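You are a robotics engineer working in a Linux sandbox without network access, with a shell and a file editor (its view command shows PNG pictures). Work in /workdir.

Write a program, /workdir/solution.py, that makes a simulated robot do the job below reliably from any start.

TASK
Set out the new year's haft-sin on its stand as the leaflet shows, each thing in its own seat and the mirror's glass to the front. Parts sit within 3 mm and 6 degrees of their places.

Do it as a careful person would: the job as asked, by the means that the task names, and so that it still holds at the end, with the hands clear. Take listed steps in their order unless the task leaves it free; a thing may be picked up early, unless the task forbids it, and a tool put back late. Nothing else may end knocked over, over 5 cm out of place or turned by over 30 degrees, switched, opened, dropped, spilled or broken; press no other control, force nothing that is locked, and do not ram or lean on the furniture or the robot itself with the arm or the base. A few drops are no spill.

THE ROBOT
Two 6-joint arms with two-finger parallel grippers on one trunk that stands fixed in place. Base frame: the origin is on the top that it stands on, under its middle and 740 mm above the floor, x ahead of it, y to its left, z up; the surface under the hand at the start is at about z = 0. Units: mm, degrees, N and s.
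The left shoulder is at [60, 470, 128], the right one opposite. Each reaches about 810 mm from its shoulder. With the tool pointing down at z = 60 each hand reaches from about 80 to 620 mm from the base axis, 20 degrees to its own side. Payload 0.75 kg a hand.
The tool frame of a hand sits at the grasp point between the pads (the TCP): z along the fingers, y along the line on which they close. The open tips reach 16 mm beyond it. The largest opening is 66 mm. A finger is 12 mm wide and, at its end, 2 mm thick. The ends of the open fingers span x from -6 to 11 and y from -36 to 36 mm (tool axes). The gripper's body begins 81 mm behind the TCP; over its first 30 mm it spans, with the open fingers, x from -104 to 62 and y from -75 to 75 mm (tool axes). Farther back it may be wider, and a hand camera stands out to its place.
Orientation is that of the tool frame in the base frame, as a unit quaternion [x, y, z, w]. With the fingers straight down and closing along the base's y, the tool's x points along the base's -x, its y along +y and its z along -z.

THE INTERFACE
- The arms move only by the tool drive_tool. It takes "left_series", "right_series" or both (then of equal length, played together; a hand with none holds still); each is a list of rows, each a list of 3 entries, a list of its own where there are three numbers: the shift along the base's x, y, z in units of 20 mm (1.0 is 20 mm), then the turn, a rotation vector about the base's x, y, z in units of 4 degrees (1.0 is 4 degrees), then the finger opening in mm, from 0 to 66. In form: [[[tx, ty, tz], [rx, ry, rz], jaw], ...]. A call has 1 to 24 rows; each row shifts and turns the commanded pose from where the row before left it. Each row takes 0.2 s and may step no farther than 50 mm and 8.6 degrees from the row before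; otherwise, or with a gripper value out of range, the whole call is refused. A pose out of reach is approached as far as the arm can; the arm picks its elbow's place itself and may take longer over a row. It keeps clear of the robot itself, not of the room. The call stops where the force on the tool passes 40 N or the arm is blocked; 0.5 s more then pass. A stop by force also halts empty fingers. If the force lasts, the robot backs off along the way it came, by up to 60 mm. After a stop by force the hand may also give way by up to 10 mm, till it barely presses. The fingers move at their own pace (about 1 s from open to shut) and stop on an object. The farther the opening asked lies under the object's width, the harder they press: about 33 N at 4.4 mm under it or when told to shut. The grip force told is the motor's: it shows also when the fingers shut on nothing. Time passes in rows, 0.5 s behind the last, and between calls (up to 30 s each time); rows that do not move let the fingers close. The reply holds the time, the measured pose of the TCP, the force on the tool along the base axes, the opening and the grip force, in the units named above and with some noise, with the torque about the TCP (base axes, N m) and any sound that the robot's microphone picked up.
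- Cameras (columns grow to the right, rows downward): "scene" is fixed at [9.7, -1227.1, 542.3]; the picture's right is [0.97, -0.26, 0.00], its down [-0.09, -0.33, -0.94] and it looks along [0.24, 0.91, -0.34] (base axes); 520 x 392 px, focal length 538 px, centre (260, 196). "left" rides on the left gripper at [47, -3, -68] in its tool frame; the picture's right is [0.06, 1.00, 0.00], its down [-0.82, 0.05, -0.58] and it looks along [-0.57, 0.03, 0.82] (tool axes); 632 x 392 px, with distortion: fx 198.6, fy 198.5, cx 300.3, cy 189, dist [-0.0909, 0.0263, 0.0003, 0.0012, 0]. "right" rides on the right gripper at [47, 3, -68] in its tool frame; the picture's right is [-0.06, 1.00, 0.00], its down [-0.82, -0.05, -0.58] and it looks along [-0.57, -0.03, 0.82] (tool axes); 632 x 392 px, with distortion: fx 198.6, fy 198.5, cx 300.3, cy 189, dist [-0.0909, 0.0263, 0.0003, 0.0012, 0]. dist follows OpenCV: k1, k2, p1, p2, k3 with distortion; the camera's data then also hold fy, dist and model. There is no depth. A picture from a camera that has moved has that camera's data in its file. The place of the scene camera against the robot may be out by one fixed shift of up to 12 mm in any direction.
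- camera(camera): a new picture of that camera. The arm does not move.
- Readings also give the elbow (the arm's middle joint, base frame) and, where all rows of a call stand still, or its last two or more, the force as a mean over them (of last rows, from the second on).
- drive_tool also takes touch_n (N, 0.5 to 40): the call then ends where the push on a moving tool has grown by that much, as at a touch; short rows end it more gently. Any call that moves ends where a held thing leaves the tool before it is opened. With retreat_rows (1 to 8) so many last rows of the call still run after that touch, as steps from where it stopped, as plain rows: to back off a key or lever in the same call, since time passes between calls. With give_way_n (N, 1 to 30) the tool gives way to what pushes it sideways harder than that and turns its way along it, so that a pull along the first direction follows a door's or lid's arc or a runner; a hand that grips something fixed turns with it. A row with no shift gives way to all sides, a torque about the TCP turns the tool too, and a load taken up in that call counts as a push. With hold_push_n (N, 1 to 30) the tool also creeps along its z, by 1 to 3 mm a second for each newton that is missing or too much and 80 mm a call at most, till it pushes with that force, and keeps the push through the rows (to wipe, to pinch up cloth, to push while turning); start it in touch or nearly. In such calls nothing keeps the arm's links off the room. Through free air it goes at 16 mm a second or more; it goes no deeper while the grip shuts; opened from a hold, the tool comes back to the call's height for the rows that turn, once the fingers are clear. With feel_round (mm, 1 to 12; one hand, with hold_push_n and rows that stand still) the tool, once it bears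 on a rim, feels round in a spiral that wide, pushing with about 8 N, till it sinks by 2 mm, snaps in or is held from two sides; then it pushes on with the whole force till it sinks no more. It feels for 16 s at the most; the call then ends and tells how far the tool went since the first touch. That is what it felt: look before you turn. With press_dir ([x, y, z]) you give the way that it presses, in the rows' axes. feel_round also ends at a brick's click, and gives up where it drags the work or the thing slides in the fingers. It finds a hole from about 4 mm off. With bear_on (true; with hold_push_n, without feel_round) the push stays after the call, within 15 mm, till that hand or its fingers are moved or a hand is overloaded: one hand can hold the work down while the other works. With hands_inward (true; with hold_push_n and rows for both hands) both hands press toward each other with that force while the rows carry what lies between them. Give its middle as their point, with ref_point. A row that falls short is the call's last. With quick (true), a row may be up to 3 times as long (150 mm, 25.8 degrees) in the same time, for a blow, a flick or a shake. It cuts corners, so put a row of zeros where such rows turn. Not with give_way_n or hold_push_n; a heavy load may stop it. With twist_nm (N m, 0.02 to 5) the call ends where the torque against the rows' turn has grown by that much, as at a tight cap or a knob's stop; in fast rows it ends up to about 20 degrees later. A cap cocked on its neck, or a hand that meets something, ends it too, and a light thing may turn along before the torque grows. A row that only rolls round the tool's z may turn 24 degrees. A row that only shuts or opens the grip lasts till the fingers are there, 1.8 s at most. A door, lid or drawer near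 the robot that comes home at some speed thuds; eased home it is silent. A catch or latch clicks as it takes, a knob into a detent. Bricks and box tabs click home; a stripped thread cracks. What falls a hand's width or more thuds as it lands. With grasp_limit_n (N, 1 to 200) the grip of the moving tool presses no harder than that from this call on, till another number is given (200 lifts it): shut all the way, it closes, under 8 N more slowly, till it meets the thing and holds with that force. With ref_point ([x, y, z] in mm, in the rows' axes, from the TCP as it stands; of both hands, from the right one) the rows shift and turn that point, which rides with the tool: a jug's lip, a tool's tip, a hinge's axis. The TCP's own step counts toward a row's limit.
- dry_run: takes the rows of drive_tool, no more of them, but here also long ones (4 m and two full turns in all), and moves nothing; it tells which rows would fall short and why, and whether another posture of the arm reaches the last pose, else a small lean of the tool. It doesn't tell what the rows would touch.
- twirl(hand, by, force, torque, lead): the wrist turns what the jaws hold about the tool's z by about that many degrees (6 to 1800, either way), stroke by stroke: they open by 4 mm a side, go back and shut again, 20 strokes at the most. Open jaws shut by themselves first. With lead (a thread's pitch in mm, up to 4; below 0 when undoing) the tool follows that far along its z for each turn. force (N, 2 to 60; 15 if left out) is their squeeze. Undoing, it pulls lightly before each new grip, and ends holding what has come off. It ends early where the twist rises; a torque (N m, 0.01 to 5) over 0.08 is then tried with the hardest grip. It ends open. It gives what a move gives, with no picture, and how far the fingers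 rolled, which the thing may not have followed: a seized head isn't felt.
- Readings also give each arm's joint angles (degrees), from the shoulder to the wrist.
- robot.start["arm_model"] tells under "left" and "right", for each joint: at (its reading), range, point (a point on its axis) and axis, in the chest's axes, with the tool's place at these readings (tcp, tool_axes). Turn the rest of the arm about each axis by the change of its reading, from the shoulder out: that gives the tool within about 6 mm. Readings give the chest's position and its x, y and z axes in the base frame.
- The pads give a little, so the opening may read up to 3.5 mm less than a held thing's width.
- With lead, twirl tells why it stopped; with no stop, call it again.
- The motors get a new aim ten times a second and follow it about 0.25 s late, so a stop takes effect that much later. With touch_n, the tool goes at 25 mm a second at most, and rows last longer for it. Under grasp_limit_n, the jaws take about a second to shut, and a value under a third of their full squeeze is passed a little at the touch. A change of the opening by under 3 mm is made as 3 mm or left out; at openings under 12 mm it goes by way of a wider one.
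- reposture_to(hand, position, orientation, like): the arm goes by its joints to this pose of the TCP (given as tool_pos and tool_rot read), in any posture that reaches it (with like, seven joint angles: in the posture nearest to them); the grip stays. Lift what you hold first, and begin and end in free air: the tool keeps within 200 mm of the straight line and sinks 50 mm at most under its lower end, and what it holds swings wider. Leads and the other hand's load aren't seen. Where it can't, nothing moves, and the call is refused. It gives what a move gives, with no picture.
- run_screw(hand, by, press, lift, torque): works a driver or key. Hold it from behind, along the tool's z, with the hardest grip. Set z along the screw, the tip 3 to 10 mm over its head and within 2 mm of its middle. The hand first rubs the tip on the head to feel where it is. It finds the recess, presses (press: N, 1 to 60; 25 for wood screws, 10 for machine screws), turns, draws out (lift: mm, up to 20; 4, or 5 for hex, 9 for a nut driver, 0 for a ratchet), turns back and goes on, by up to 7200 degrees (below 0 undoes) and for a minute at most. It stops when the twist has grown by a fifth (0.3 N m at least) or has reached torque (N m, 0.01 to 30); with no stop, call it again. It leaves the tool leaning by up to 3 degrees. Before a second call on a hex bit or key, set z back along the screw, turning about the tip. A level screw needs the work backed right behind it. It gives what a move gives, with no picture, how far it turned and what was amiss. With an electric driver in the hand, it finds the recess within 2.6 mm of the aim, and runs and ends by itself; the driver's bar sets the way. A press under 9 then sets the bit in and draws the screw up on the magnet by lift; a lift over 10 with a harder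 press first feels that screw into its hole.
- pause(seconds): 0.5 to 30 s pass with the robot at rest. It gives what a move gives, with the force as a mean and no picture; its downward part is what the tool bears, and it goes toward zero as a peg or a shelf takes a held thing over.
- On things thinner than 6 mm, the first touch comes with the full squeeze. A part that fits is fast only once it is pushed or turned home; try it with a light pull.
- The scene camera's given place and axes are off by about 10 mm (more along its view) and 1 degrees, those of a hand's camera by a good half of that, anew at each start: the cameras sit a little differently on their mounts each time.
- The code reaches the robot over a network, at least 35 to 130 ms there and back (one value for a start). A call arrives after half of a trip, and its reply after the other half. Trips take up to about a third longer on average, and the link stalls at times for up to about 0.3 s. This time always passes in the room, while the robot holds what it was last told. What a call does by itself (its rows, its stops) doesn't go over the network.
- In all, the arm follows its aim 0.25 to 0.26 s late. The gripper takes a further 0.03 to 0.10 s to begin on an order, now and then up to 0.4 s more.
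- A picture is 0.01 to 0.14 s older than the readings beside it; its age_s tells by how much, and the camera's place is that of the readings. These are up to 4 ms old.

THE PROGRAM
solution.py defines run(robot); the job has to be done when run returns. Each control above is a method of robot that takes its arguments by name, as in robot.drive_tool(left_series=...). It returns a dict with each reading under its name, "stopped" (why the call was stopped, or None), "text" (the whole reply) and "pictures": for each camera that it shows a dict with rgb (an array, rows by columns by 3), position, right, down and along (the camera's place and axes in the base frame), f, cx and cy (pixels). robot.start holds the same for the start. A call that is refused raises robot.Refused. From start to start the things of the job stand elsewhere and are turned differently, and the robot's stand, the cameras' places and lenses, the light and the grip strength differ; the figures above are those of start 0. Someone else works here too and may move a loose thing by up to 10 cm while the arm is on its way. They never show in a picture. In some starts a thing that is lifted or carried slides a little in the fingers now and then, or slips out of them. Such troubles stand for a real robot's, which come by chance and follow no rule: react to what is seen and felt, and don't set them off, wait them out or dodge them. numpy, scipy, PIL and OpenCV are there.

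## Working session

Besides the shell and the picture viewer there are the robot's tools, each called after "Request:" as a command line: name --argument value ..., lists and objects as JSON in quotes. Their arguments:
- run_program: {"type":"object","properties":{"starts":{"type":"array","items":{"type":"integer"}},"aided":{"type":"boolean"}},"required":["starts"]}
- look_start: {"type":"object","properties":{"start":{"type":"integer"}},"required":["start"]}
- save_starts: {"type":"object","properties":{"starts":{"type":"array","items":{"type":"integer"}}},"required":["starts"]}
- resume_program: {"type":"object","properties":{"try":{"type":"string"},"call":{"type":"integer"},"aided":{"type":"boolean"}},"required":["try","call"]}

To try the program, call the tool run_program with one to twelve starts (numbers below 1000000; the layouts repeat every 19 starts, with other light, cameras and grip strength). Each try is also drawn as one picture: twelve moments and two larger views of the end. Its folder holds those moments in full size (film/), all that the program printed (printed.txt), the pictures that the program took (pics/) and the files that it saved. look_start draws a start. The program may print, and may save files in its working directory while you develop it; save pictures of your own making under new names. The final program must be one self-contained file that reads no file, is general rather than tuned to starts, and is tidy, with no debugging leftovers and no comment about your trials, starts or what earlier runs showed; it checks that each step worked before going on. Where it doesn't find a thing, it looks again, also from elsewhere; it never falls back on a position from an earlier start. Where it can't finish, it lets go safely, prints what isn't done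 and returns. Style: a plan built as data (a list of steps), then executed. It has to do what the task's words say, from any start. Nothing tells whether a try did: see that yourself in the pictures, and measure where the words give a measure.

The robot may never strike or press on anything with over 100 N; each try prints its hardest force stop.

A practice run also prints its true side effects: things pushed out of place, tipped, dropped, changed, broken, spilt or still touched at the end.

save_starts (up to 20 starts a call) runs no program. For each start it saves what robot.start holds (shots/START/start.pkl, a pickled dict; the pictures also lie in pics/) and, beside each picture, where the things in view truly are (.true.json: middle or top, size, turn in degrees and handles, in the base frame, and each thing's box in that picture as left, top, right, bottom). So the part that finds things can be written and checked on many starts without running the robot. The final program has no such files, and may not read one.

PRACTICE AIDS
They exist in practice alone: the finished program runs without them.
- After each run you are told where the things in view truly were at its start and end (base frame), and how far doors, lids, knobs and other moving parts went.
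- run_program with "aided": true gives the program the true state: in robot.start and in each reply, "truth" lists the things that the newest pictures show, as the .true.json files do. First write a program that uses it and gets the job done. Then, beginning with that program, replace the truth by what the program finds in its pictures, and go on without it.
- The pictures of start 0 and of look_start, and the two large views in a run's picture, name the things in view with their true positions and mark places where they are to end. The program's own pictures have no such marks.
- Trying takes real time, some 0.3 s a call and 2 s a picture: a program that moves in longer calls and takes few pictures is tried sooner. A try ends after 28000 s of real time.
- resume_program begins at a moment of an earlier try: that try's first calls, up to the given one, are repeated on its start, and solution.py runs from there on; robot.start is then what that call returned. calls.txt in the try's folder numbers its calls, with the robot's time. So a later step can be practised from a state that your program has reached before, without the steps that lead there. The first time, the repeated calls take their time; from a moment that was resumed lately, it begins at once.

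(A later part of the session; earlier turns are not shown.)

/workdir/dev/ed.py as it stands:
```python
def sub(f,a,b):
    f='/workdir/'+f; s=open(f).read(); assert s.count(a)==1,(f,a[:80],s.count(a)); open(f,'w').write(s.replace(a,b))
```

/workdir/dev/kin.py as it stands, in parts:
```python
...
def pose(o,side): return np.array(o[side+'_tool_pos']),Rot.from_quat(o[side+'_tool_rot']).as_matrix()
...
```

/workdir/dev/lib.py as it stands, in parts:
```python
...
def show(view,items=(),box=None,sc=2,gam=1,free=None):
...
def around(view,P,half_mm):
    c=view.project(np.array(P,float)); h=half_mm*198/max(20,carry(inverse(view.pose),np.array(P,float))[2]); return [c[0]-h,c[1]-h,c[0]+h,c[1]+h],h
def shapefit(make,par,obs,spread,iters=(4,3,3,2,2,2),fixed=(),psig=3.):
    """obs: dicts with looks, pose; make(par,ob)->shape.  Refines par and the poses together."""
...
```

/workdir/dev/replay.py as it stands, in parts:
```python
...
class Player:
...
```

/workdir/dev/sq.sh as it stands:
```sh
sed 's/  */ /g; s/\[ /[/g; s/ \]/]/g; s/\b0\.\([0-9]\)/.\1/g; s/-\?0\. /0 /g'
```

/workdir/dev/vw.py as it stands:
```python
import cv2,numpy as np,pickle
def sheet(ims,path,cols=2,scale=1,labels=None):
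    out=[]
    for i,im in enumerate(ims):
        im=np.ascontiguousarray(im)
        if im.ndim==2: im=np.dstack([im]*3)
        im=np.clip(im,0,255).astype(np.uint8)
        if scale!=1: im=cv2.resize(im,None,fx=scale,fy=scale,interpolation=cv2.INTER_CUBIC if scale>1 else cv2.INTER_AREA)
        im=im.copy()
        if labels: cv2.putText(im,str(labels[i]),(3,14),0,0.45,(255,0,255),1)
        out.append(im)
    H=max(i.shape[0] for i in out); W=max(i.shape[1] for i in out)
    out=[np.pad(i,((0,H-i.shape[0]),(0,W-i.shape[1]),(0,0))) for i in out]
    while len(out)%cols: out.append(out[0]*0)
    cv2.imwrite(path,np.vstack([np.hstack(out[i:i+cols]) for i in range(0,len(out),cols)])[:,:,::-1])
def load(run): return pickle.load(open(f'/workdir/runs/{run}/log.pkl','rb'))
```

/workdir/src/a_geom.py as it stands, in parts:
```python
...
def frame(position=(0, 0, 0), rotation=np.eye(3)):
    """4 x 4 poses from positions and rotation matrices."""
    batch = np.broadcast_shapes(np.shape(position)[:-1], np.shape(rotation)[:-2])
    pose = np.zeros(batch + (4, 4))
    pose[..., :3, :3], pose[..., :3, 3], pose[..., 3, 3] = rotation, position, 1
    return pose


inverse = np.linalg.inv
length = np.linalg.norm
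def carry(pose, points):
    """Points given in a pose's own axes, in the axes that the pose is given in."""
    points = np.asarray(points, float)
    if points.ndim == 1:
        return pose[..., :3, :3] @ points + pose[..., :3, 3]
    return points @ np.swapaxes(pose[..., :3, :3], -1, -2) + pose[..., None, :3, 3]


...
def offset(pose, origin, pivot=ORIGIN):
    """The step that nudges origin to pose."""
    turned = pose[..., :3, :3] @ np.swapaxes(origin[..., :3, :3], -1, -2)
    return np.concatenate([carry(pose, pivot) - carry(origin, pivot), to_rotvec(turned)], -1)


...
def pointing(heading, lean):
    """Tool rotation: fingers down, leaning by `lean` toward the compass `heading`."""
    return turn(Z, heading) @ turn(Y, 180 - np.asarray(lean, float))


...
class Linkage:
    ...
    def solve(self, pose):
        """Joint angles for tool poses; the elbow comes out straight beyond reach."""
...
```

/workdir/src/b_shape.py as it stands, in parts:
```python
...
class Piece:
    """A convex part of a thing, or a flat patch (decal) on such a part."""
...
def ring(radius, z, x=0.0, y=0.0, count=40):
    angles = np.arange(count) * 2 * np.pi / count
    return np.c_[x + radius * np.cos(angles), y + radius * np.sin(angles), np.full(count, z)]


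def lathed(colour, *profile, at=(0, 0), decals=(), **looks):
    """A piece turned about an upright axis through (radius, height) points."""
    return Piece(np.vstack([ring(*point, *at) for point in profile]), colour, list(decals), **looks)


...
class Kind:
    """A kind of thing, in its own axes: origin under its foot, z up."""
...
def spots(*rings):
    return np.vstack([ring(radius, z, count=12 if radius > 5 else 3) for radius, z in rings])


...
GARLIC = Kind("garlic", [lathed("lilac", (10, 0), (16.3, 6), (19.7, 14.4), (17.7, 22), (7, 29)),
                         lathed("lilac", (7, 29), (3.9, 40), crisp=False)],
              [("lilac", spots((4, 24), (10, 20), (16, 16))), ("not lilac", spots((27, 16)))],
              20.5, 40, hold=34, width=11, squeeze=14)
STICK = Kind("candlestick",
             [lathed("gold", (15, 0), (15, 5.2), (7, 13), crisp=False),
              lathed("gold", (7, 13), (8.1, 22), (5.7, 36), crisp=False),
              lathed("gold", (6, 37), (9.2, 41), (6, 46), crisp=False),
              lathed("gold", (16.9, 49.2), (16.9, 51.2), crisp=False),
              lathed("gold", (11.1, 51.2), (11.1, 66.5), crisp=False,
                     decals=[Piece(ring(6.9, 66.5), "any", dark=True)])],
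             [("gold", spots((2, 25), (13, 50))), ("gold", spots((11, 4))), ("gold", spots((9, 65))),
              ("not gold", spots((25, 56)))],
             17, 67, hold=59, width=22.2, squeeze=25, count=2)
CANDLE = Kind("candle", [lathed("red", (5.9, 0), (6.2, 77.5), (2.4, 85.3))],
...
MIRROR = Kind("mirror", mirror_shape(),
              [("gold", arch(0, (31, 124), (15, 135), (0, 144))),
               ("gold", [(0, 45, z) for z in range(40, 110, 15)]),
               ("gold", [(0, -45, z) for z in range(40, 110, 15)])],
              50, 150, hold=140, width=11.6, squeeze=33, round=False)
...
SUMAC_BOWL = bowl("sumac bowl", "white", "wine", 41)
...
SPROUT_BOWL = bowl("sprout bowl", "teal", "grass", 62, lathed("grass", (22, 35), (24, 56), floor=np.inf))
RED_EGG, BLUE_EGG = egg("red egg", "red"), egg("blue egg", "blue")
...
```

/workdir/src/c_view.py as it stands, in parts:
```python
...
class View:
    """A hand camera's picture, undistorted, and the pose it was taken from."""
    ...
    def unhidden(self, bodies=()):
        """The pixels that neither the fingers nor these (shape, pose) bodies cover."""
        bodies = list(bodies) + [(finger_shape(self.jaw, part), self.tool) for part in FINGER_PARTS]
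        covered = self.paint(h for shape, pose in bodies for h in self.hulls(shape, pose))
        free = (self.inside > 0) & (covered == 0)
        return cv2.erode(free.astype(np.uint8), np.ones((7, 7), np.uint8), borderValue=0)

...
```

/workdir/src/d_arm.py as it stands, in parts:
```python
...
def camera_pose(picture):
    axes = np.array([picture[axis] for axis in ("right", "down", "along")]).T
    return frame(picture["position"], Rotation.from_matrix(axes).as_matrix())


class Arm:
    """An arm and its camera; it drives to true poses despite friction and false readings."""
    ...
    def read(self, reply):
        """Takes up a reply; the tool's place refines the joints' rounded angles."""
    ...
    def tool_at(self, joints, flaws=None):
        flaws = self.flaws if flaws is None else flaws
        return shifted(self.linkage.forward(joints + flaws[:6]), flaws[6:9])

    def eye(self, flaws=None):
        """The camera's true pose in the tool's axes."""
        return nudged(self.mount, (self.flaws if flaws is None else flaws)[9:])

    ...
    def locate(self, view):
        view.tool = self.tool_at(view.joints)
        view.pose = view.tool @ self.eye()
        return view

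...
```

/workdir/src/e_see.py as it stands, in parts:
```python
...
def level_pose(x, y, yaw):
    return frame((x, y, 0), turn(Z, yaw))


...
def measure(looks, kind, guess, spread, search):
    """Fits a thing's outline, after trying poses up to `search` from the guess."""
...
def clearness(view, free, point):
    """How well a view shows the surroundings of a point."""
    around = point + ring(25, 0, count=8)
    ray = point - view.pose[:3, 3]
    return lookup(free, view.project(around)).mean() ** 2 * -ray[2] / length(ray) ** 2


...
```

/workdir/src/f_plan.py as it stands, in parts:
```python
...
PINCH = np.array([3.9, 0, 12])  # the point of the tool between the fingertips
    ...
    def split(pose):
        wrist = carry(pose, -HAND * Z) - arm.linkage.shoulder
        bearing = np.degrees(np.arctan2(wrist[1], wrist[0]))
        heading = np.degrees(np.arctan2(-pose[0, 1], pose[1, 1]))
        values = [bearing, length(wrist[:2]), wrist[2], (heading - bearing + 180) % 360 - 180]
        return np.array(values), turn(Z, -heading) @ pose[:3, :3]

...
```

```bash
cd /workdir; cat >> dev/lib.py <<'EOF'
import re,copy
class Past:
    """views of a recorded run, located with the calibration that it found"""
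    def __init__(s,run):
        s.P=P=Player(run); s.arms={k:Arm(P,k) for k in ('left','right')}; s.txt=t=open(P.dir+'/dbg.txt').read()
        m=list(re.finditer(r'calibrated \[([^\]]*)\][^\n]*\n *\[\[([^\]]*)\]\s*\[([^\]]*)\]',t))[-1]; n=lambda x:np.array(x.split(),float)
        s.stand=level_pose(*n(m[1])); s.arms['left'].flaws=n(m[2]); s.arms['right'].flaws=n(m[3]); s.states={}
        try:
            f=open(P.dir+'/state.pkl','rb')
            while True: k,v=pickle.load(f); s.states[k]=v
        except (EOFError,FileNotFoundError,pickle.UnpicklingError): pass
    def calls(s,pat): return [int(l.split('/')[0]) for l in s.txt.splitlines() if re.search(pat,l)]
    def view(s,call):
        k=call-1; n,kw,o=s.P.L[k]; assert n=='camera',n; side=kw['camera']; arm=s.arms[side]; p=o['pictures'][side]; p=dict(p,rgb=cv2.imread(p['file'])[:,:,::-1].copy())
        j=k
        while side+'_opening' not in s.P.L[j][2]: j-=1
        v=arm.locate(View(p,arm.linkage.solve(camera_pose(p)@inverse(arm.mount)),s.P.L[j][2][side+'_opening'])); v.arm=arm; v.truth=o.get('truth'); return v
    def close(s,call):
        v=s.view(call); v.pose,v.tool=v.arm.eye(),np.eye(4); return v
def nums(l,k): return np.array(re.findall(r'\[([^\]]*)\]',l)[k].split(),float)
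def crop(v,items,P,half,size=300,**k):
    box,h=around(v,P,half); return show(v,items,box,size/2/h,**k)
EOF
cat > /tmp/a.py <<'EOF'
import sys; sys.path.insert(0,'/workdir/dev')
from lib import *
A=Past('013_start1'); ims=[]
for c,kind,p in [(250,SPROUT_BOWL,(248,339,6.5)),(256,None,None),(272,None,None),(281,SPROUT_BOWL,(339,109,15)),(464,SUMAC_BOWL,(140,-113,0.5)),(468,SUMAC_BOWL,(140,-113,0.5)),(226,MIRROR,(507,-177.6,7)),(477,GARLIC,(437,-113.8,6))]:
    if kind: v=A.view(c); ims.append(crop(v,[(kind.shape,frame(p))],np.add(p,Z*kind.height*.6),max(45,kind.height*.5),310))
    else: v=A.close(c); ims.append(crop(v,[],PINCH,45,310))
sheet(ims,'v/a.png',4)
EOF
python /tmp/a.py
```

```text
(no output)
```

View /workdir/v/a.png

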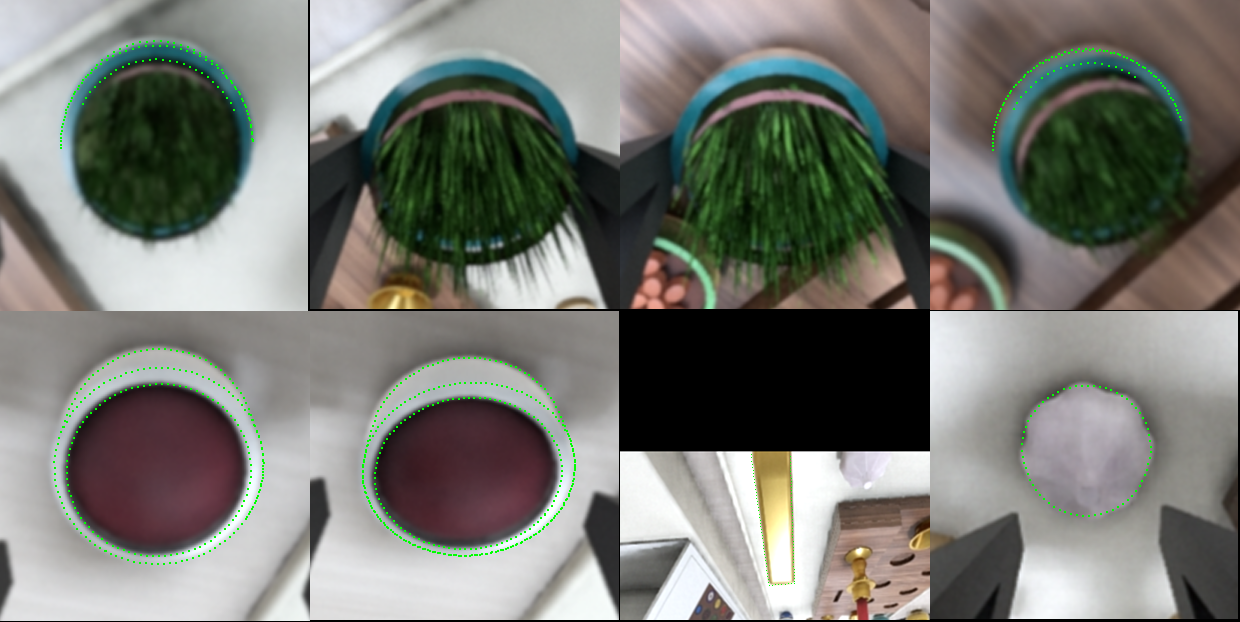

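```bash
cd /workdir; cat > /tmp/a.py <<'EOF'
import sys; sys.path.insert(0,'/workdir/dev')
from lib import *
ims=[]
for run,c,lean in [('013_start1',88,5),('013_start1',141,20),('013_start8',90,30),('013_start8',114,0),('013_start8',139,5)]:
    A=Past(run); v=A.close(c); g=inverse(frame(Z*59,pointing(0,lean))@frame(-PINCH))
    f=measure([(v,v.unhidden())],STICK,g,[3,1,3,1.5,4,1.5],[2.5,0,2.5,0,2.5,0]); print(f.share,offset(f.pose,g,Z*59))
    ims.append(crop(v,[(STICK.shape,f.pose)],carry(f.pose,Z*42),40,420,free=v.unhidden()))
v=A.view(162); ims.append(crop(v,[],(428,-75,45),42,420))
sheet(ims,'v/a.png',3)
EOF
python /tmp/a.py
```

```text
0.65625 [-0.06  0.4   1.7   0.13 -0.15 -0.02]
0.5363636363636364 [-1.67  0.22 -1.5  -0.34 -4.38  0.08]
0.6825396825396826 [-0.32 -0.16 -2.01  0.2  -0.37 -0.13]
0.7241379310344828 [-1.35 -0.14 -1.08  0.8  -0.32  0.04]
0.5816326530612245 [-2.58  0.16  0.87 -0.6  -1.81  0.05]
```

View /workdir/v/a.png

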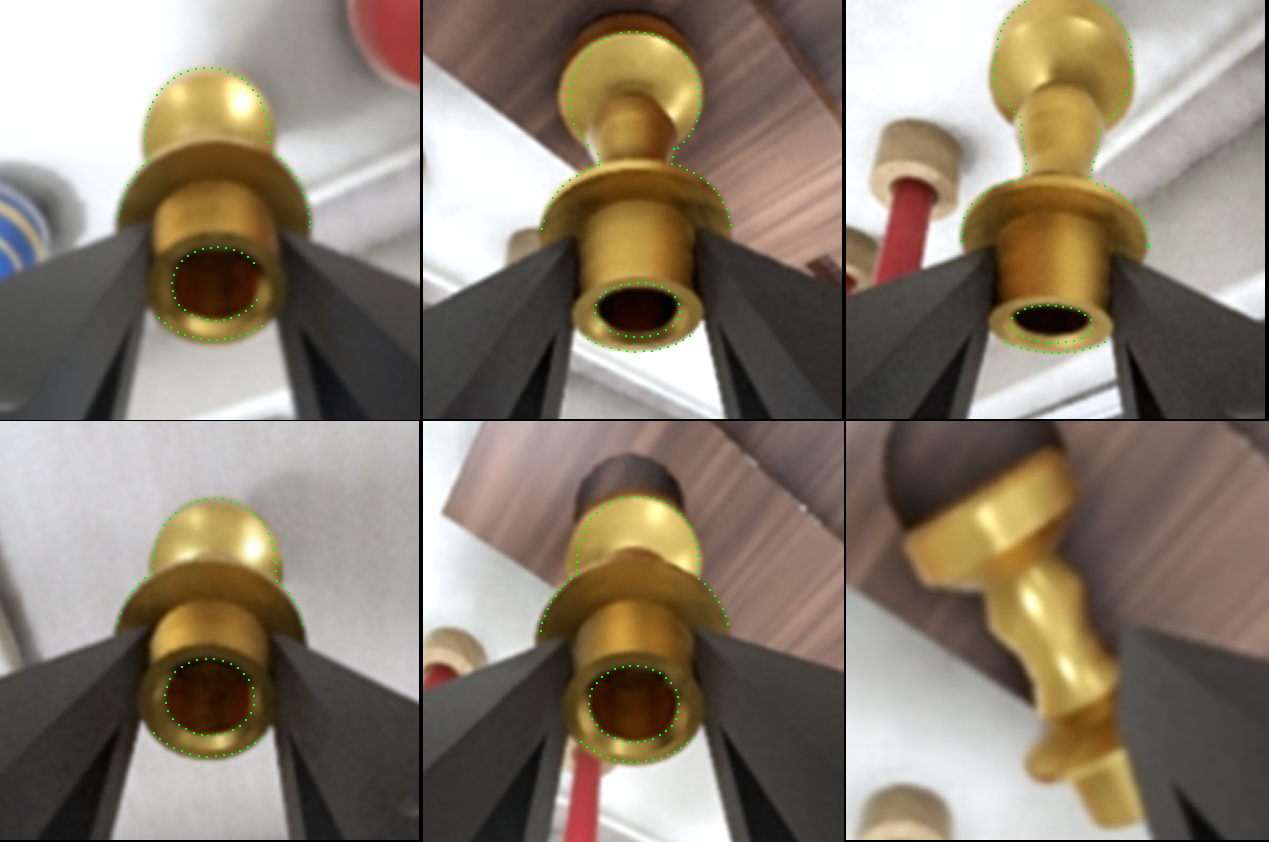

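```bash
cd /workdir; cat > /tmp/a.py <<'EOF'
import sys; sys.path.insert(0,'/workdir/dev')
from lib import *
obs=[]
def make(p,ob):
    return [lathed("gold",(p['rb'],0),(p['rb'],p['hb']),crisp=False),
            lathed("gold",(p['rb'],p['hb']),(7,p['hc']),crisp=False,decals=[]),
            lathed("gold",(p['r0'],p['hc']),(p['r1'],p['h1']),(p['r2'],p['h2']),crisp=False),
            lathed("gold",(p['r2'],p['h2']),(p['r3'],p['h3']),(6,46),crisp=False),
            lathed("gold",(p['rp'],p['hp0']),(p['rp'],p['hp1']),crisp=True),
            lathed("gold",(p['rt'],p['hp1']),(p['rt'],p['top']),crisp=False,decals=[Piece(ring(p['rt'],p['top']),'gold'),Piece(ring(p['rs'],p['hs']),"any",dark=True)])]
def make2(p,ob):
    s=make(p,ob); s[0].decals=[Piece(ring(p['rb'],p['hb']),'gold')]; del s[1]; return s
par=dict(rb=15.3,hb=9.,hc=14,r0=7,r1=8.1,h1=22,r2=5.7,h2=32,r3=9.2,h3=41,rp=16.9,hp0=49.2,hp1=51.2,rt=11.1,top=66.8,rs=6.9,hs=64.8)
K=Kind('s',make2(par,None),[],17,67,59,22,25)
for run,cs in [('013_start1',[(88,5),(90,5),(95,5),(125,20),(128,20),(141,20),(152,20)]),('013_start8',[(90,30),(92,30),(101,30),(114,0),(118,0),(137,5),(139,5),(151,5)])]:
    A=Past(run)
    for c,lean in cs:
        v=A.close(c); g=inverse(frame(Z*59,pointing(0,lean))@frame(-PINCH)); looks=[(v,v.unhidden())]
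        f=measure(looks,K,g,[3,1,3,1.5,2,1.5],[2.5,0,2.5,0,0,0]); obs.append(dict(looks=looks,pose=f.pose,anchor=g,spread=[3,1,3,1.5,2,1.5],c=c))
    for l in A.txt.splitlines():
        if 'watch candlestick' in l:
            c=int(l.split('/')[0]); v=A.view(c); p=nums(l,1); p[2]=(6.3 if p[2]>3 else .3); obs.append(dict(looks=[(v,v.unhidden())],pose=frame(p),spread=[3,3,.7,.5,.5,.01],c=c))
par=shapefit(make2,par,obs,None,iters=(3,3,2,2,2,2,2),fixed=('hc','r0'),psig=2)
print([(o['c'],round(o['share'],2)) for o in obs]); print(np.array([offset(o['pose'],o['anchor'],Z*59) for o in obs[:7]+obs[11:19]]).round(1))
ims=[crop(o['looks'][0][0],[(make2(par,0),o['pose'])],carry(o['pose'],Z*42),42,400,free=o['looks'][0][1]) for o in [obs[i] for i in (1,5,12,17,8,20)]]
sheet(ims,'v/a.png',3)
EOF
python /tmp/a.py | sh dev/sq.sh
```

```text
share .86 med .19 rb=16.00(.0) hb=7.37(.1) r1=8.15(.4) h1=22.00(2.0) r2=6.38(.3) h2=31.90(1.2) r3=9.27(1.9) h3=40.98(2.0) rp=17.06(.1) hp0=48.28(.2) hp1=50.29(.3) rt=10.58(.0) top=66.32(.2) rs=6.89(.0) hs=64.38(.2)
[(88, np.float64(.81)), (90, np.float64(.81)), (95, np.float64(.85)), (125, np.float64(.8)), (128, np.float64(.86)), (141, np.float64(.84)), (152, np.float64(.85)), (81, np.float64(.83)), (83, np.float64(.82)), (119, np.float64(.96)), (121, np.float64(.97)), (90, np.float64(.87)), (92, np.float64(.87)), (101, np.float64(.88)), (114, np.float64(.86)), (118, np.float64(.85)), (137, np.float64(.81)), (139, np.float64(.82)), (151, np.float64(.82)), (83, np.float64(.92)), (85, np.float64(.92)), (108, np.float64(.85)), (110, np.float64(.83)), (130, np.float64(.83)), (133, np.float64(.83))]
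[[-.6 .4 0 -.4 -.3 .1]
 [-.4 .3 0 -.4 0 -0.]
 [-.4 .3 -.1 -.4 .1 0.]
 [-4.1 .1 -.1 .3 1.4 -0.]
 [-4.2 0 0 .1 1.6 -.2]
 [-2.3 .2 -1.9 .4 -.7 -.1]
 [-2.2 .2 -2. .4 -.7 -0.]
 [-1.3 -.2 -1.4 .3 -.3 -.2]
 [-1.3 -.3 -1.4 .1 -.3 -.1]
 [-1.2 -.3 -1.4 .1 -.3 -.1]
 [-2.4 -.3 -1.7 .1 0 -0.]
 [-2.3 -.3 -1.8 .1 .2 -.1]
 [-3.1 0 -.5 .1 -.5 0.]
 [-2.8 0 -.9 .1 -.5 .1]
 [-2.8 0 -.9 .1 -.4 -0.]]
```

View /workdir/v/a.png

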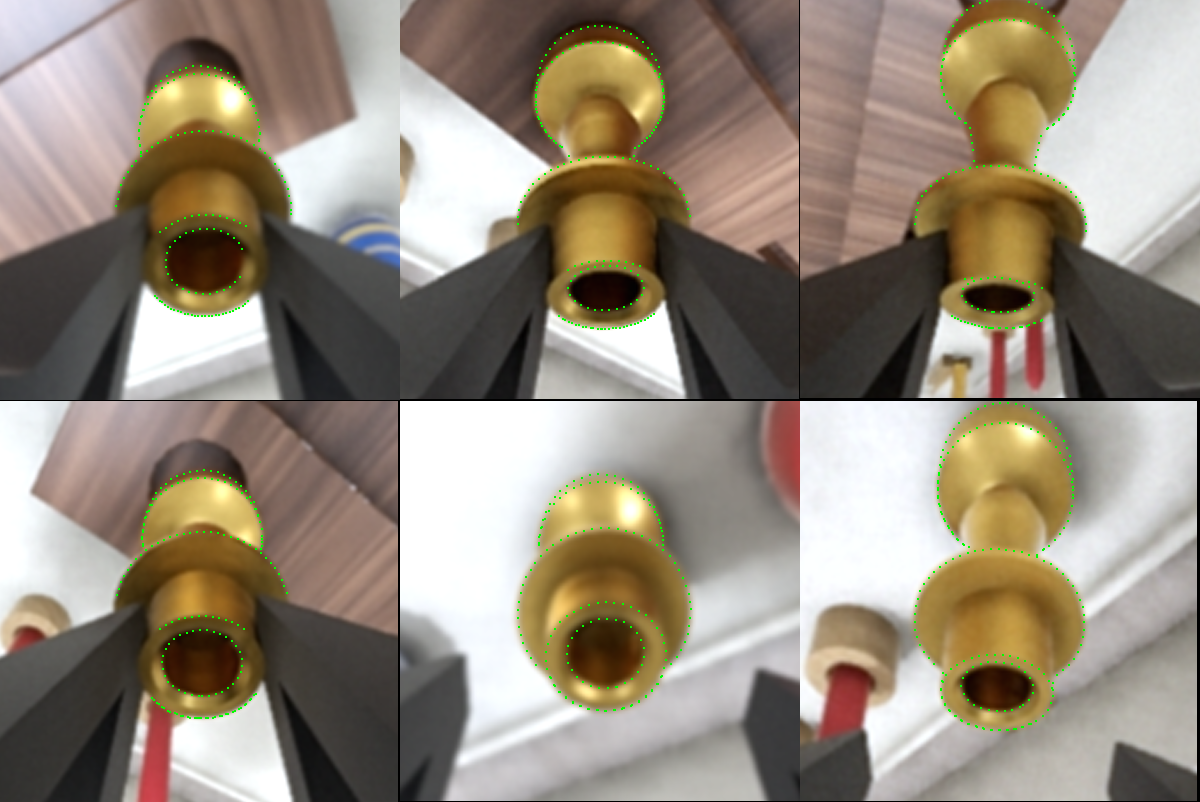

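```bash
cd /workdir; python - <<'EOF'
import sys; sys.path.insert(0,'dev')
from ed import sub
s=open('src/b_shape.py').read(); a=s[s.index('STICK = Kind('):s.index('             [("gold", spots((2, 25), (13, 50)))')]
sub('src/b_shape.py',a,'''STICK = Kind("candlestick",
             [lathed("gold", (15.8, 0), (15.8, 8), crisp=False, decals=[Piece(ring(15.8, 8), "gold")]),
              lathed("gold", (7, 14), (8.1, 22), (6.2, 32), crisp=False),
              lathed("gold", (6.2, 32), (9.2, 41), (6, 46), crisp=False),
              lathed("gold", (17, 48.5), (17, 50.5)),
              lathed("gold", (10.6, 50.5), (10.6, 66.5), crisp=False,
                     decals=[Piece(ring(10.6, 66.5), "gold"), Piece(ring(6.9, 64.5), "any", dark=True)])],
''')
sub('src/b_shape.py','hold=59, width=22.2','hold=59, width=21.2')
EOF
cat > /tmp/a.py <<'EOF'
import sys; sys.path.insert(0,'/workdir/dev')
from lib import *
obs=[]
def make(p,ob):
    rim=[Piece(ring(28.1,34.2),'teal'),Piece(ring(24.9,34.2),'grass',dark=True)]
    return [lathed("any",(18,5),(24.6,13),(28.1,21),(28.1,34.2),decals=rim),
            lathed("pink",(p['r'],p['z0']),(p['r'],p['z1']),decals=[Piece(ring(p['r'],p['z1']),'grass',dark=True)]),
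            lathed("grass",(p['r']-1.5,p['z1']),(23,60),floor=np.inf)]
par=dict(r=21.,z0=42.,z1=45.)
for run,p0,cs in [('013_start1',(248,339,6.5),[250,252]),('013_start8',(264,238,6.3),[])]:
    A=Past(run); V=[A.view(k+1) for k in range(4,78) if A.P.L[k][0]=='camera']+[A.view(c) for c in cs]
    V=sorted(V,key=lambda v:-clearness(v,v.unhidden(),np.add(p0,Z*30)))[:6]
    for v in V:
        looks=[(v,v.unhidden())]; K=Kind('s',make(par,0),[],28,62,27,56,20); f=measure(looks,K,frame(p0),[3,3,.5,.3,.3,.01],[2.5,2.5,0,0,0,0])
        obs.append(dict(looks=looks,pose=f.pose,anchor=frame(p0),spread=[3,3,.5,.3,.3,.01]))
par=shapefit(make,par,obs,None,iters=(3,3,2,2,2,2,2),psig=3)
print([round(o['share'],2) for o in obs]); print(np.array([o['pose'][:3,3] for o in obs]).round(1).tolist())
ims=[crop(o['looks'][0][0],[(make(par,0),o['pose'])],carry(o['pose'],Z*35),45,300,free=o['looks'][0][1]) for o in [obs[i] for i in (0,1,2,3,6,7)]]
A=Past('013_start1'); K=Kind('s',make(par,0),[],28,62,27,56,20)
for c in (256,259,272,276):
    v=A.close(c); g=inverse(frame(Z*27,pointing(0,0))@frame(-PINCH)); f=measure([(v,v.unhidden())],K,g,[3,1,3,1.5,4,1.5],[2.5,0,2.5,0,5,0]); print(c,f.share,offset(f.pose,g,Z*27),(v.arm.tool_at(v.joints)@f.pose)[:3,2:].T)
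    if c in(256,272): ims.append(crop(v,[(K.shape,f.pose)],PINCH-Z*10,45,300,free=v.unhidden()))
for c,k,lean in ((338,BLUE_EGG,15),(365,RED_EGG,0)):
    v=A.close(c); g=inverse(frame(Z*22,pointing(0,lean))@frame(-PINCH)); f=measure([(v,v.unhidden())],k,g,[3,1,3,1.5,4,1.5],[2.5,0,2.5,0,5,0]); print(c,f.share,offset(f.pose,g,Z*22)); ims.append(crop(v,[(k.shape,f.pose)],PINCH,35,300,free=v.unhidden()))
v=A.view(334); ims.append(crop(v,[(BLUE_EGG.shape,frame((517.3,266.7,6.8)))],(517,267,30),35,300))
V=[A.view(c) for c in A.calls('watch candle |watch mirror')]; P=np.array([437,-113.8,6]); v=max(V,key=lambda v:-length(v.pose[:3,3]-P)); ims.append(crop(v,[(GARLIC.shape,frame(P))],P+Z*20,35,300))
sheet(ims,'v/a.png',4)
EOF
python /tmp/a.py | sh dev/sq.sh
```

```text
share .63 med .50 r=22.51(.2) z0=42.14(1.2) z1=45.41(.6)
[np.float64(.83), np.float64(.85), np.float64(.44), np.float64(.43), np.float64(.55), np.float64(.58), np.float64(.4), np.float64(.47), np.float64(.68), np.float64(.37), np.float64(.69), np.float64(.61)]
[[247.9, 339.6, 6.0], [247.8, 339.4, 6.2], [250.9, 337.2, 6.5], [246.3, 339.2, 6.4], [246.7, 338.9, 6.5], [247.3, 339.5, 6.5], [263.4, 238.3, 6.3], [264.1, 238.2, 6.3], [263.2, 238.4, 6.3], [264.3, 239.9, 6.3], [263.0, 238.5, 6.2], [263.1, 238.6, 6.3]]
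256 .6945454545454546 [-.8 .33 -.61 -.76 -1.21 -.09] [[-.03 .01 1.]
 [249.56 338.94 45.56]]
259 .697841726618705 [-.61 .34 -.7 -.95 -.7 .16] [[.06 -.07 1.]
 [332.7 111.36 45.53]]
272 .7127272727272728 [-.59 .28 -1. -.6 -.95 .37] [[.1 -.11 .99]
 [331.22 111.39 28.48]]
276 .7014388489208633 [-.58 .31 -.88 -.89 -.71 .34] [[.08 -.09 .99]
 [332.49 110.47 27.82]]
338 .7857142857142857 [-.9 -.5 -1.44 -.39 -5.35 .03]
365 .8108108108108109 [-1.37 -.32 -1.53 -.87 -4.75 .09]
```

View /workdir/v/a.png

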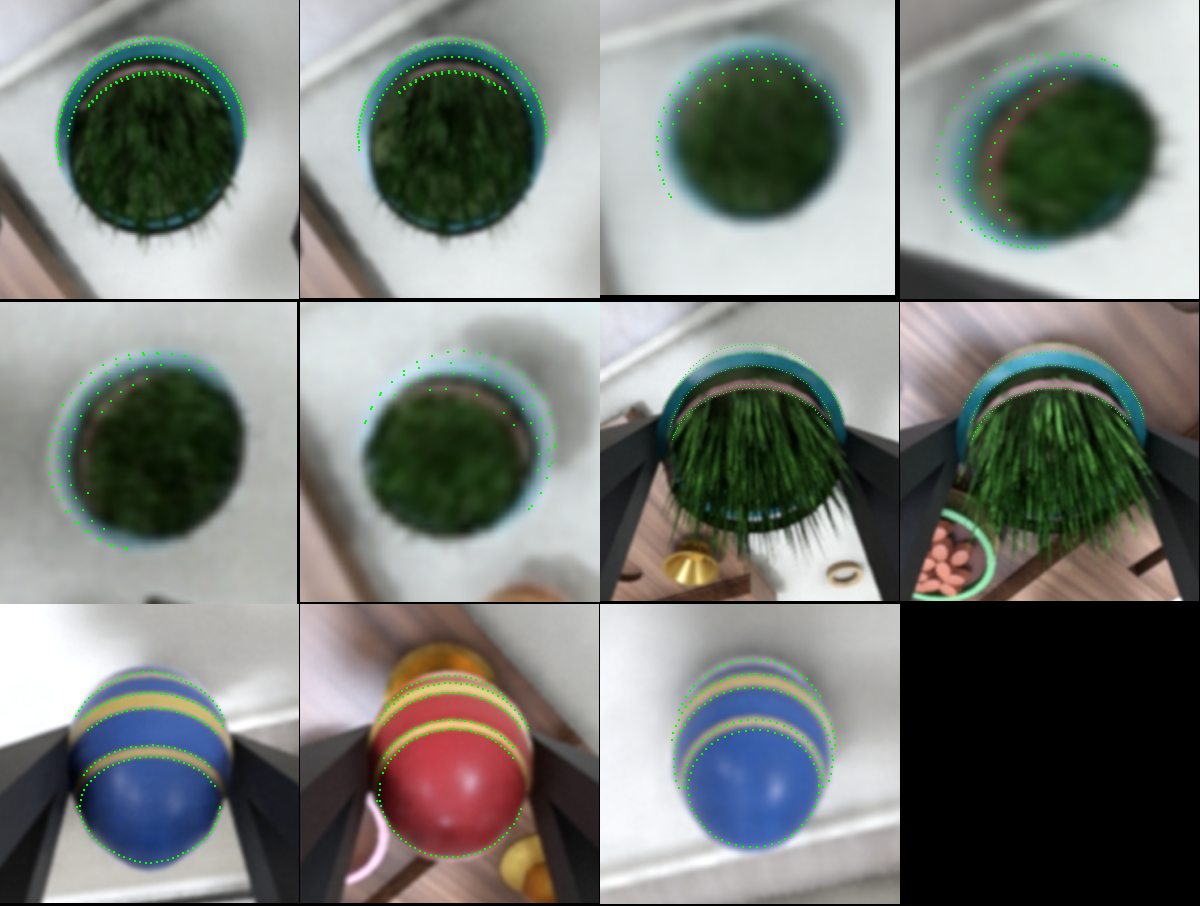

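```bash
cd /workdir; cat > /tmp/a.py <<'EOF'
import sys; sys.path.insert(0,'/workdir/dev')
from lib import *
obs=[]
H=[0,4,10,17,25,33,40,45,48]
def make(p,ob):
    R=[7,11.5]+[p['r%d'%h] for h in H[2:-1]]+[2]; cuts=[0]+[p['c%d'%i] for i in range(6)]+[48]
    return [lathed(col,*[(np.interp(z,H,R),z) for z in [lo,hi]+[z for z in H if lo<z<hi]]) for col,lo,hi in zip(['blue','gold']*4,cuts,cuts[1:])]
par=dict(r10=15.9,r17=18.7,r25=18.9,r33=16.6,r40=13,r45=7.5,c0=15,c1=17,c2=23.5,c3=27.5,c4=35,c5=37)
K=Kind('s',make(par,0),[],19,48,22,38,20)
for run in ['013_start1','013_start8']:
    A=Past(run); lean=0
    for l in A.txt.splitlines():
        if 'choose' in l: lean=float(l.split('lean')[1].split()[0]); egg='egg' in l; n=0
        if 'watch' in l and 'egg' in l:
            c=int(l.split('/')[0]); v=A.view(c); p=nums(l,1); z=float(l.split(',')[-1].split()[0]); p[2]=z+.4; looks=[(v,v.unhidden())]
            if 't0' not in l: continue
            sp=[3,3,.5,.3,.3,.01]; f=measure(looks,K,frame(p),sp,[2.5,2.5,0,0,0,0]); obs.append(dict(looks=looks,pose=f.pose,anchor=frame(p),spread=sp,c=c))
        if 'load' in l and egg and n==0:
            n=1; c=int(l.split('/')[0]); v=A.close(c); g=frame(PINCH,v.arm.tool_at(v.joints)[:3,:3].T)@frame(-Z*22); looks=[(v,v.unhidden())]; sp=[3,1,3,.5,.5,.5]
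            f=measure(looks,K,g,sp,[2.5,0,2.5,0,0,0]); obs.append(dict(looks=looks,pose=f.pose,anchor=g,spread=sp,c=c))
par=shapefit(make,par,obs,None,iters=(3,3,2,2,2,2,2,2),psig=1.5)
print([(o['c'],float(round(o['share'],2))) for o in obs]); print(np.array([offset(o['pose'],o['anchor'],Z*22) for o in obs]).round(1).tolist())
ims=[crop(o['looks'][0][0],[(make(par,0),o['pose'])],carry(o['pose'],Z*24),30,300,free=o['looks'][0][1]) for o in obs[:8]]
sheet(ims,'v/a.png',4)
EOF
python /tmp/a.py | sh dev/sq.sh; sed -n '/STEP mirror/,$p' runs/013_start8/dbg.txt | grep -E "STEP|choose|check|Trouble:|watch (sprout|blue|sumac|garlic)|seen|shut" | sh dev/sq.sh | cut -c1-150
```

```text
share .86 med .24 r10=16.82(.4) r17=18.87(.2) r25=18.64(.1) r33=16.15(.1) r40=13.00(.1) r45=8.56(.3) c0=14.49(.8) c1=18.11(.4) c2=22.70(.4) c3=27.07(.3) c4=34.34(.3) c5=36.47(.3)
[(332, .89), (334, .91), (338, .82), (354, .76), (358, .9), (362, .96), (280, .88), (282, .47), (287, .94), (316, .88), (318, .91), (322, .94)]
[[.1, -.8, .2, .0, .0, -.0], [-1.5, -.4, .4, .0, .0, .0], [-1.0, -.5, -.9, -.1, -.0, .0], [-.1, -.0, -.3, -.0, .0, -.0], [-.4, -.6, -.1, -.0, .0, .0], [-1.2, -.3, -1.7, .1, -.4, -.0], [-.8, .5, -.0, -.0, -.0, -.0], [.3, -.5, -.0, .0, .0, .0], [2.9, -.2, -3.1, .1, -.4, -.0], [.1, .4, .0, -.0, .0, -.0], [-.6, .4, -.0, -.0, .0, .0], [-2.3, -1.5, .1, -.6, .1, -.0]]
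222/365 STEP mirror
222/365 choose mirror right 6.80 direct inf 6.80 lean 30.00 None
<run_path>.Trouble: the mirror isn't where it was
224/369 STEP oleaster bowl
224/369 choose oleaster bowl right .21 direct 26.80 .21 lean .00 None
233/384 shut 56.00 18.20
244/402 seen [-.96 -.64 -3.]
247/407 check .94 285 [-.87 -.8 -3.17 -.17 -.21 -0.] T 331,-67,15 t0
247/407 STEP sprout bowl
247/407 choose sprout bowl left .49 direct .49 15.74 lean 10.00 None
251/420 watch sprout bowl .12 17 .00 [-10.08 -11.11 -.03 -.08 .12 -0.] [253.01 227.52 6.18] T 270,275,6 t0
<run_path>.Trouble: the sprout bowl isn't where it was
251/420 STEP pudding bowl
251/420 choose pudding bowl right 4.29 direct 10.79 4.29 lean 25.00 None
260/438 shut 55.40 18.60
273/456 seen [-.04 .94 4.73]
276/460 check .99 330 [-.65 1.11 -3.18 -.04 -.16 0.] T 331,87,15 t0
276/460 STEP blue egg
276/460 choose blue egg left 8.25 direct 9.23 inf lean .00 [158. 2. 0.]
280/473 watch blue egg .51 67 .94 [.9 -.3 .05 0 -.12 0.] [298.88 342.26 4.99] T 301,339,6 t0
282/475 watch blue egg .47 70 .94 [-.21 .24 -.09 .22 -.28 -0.] [298.77 342.59 4.91] T 301,339,6 t0
285/481 shut 36.20 19.70
305/507 seen [-.92 2.79 2.09]
307/511 choose blue egg right 1.23 direct 8.95 1.23 lean 5.00 None
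312/526 watch blue egg .14 23 .00 [1.03 -7.28 -.4 .11 -.05 0.] [159.05 -5.24 -.4] T 154,-45,-12 t107
<run_path>.Trouble: the blue egg isn't where it was
312/526 STEP red egg
312/526 choose red egg left 1.01 direct 1.01 inf lean .00 None
320/543 shut 34.80 19.30
332/558 seen [.12 -.21 2.6]
335/562 check .85 110 [.3 .26 3.19 1.4 -.51 -0.] T 336,152,27 t5
335/562 STEP purple bowl
335/562 choose purple bowl right .00 direct inf .00 lean .00 None
342/576 shut 56.80 18.00
355/594 seen [-.1 -1.02 -3.18]
358/598 check .95 303 [.09 -1.09 -3.63 -.19 -.41 0.] T 262,-105,15 t0
358/598 STEP coin bowl
358/598 choose coin bowl left .73 direct .73 inf lean 10.00 None
366/615 shut 54.80 17.90
378/634 seen [.2 -.17 .37]
381/638 check .97 279 [.14 .45 -3.27 -.37 .02 -0.] T 262,-27,15 t0
381/638 STEP yellow bowl
381/638 choose yellow bowl left .02 direct .02 1.86 lean .00 None
388/649 shut 55.10 17.10
396/658 seen [-.22 .67 -1.07]
399/662 check .91 260 [-.48 .1 -3.43 -1.2 .19 0.] T 262,49,15 t0
399/662 STEP sumac bowl
399/662 choose sumac bowl right 4.88 direct inf 4.88 lean 25.00 None
403/674 watch sumac bowl .97 342 .81 [-.01 .31 .12 -.33 .48 -0.] [450.46 -293.06 6.56] T 445,-299,6 t0
407/678 watch sumac bowl .95 339 .77 [-.09 .24 -.01 .06 .04 -0.] [450.35 -292.8 6.55] T 445,-299,6 t0
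409/682 shut 55.10 18.10
<run_path>.Trouble: the right arm was stopped: stopped in row 6 (right hand): the held thing left the tool; the commanded pose is now the measured one
```

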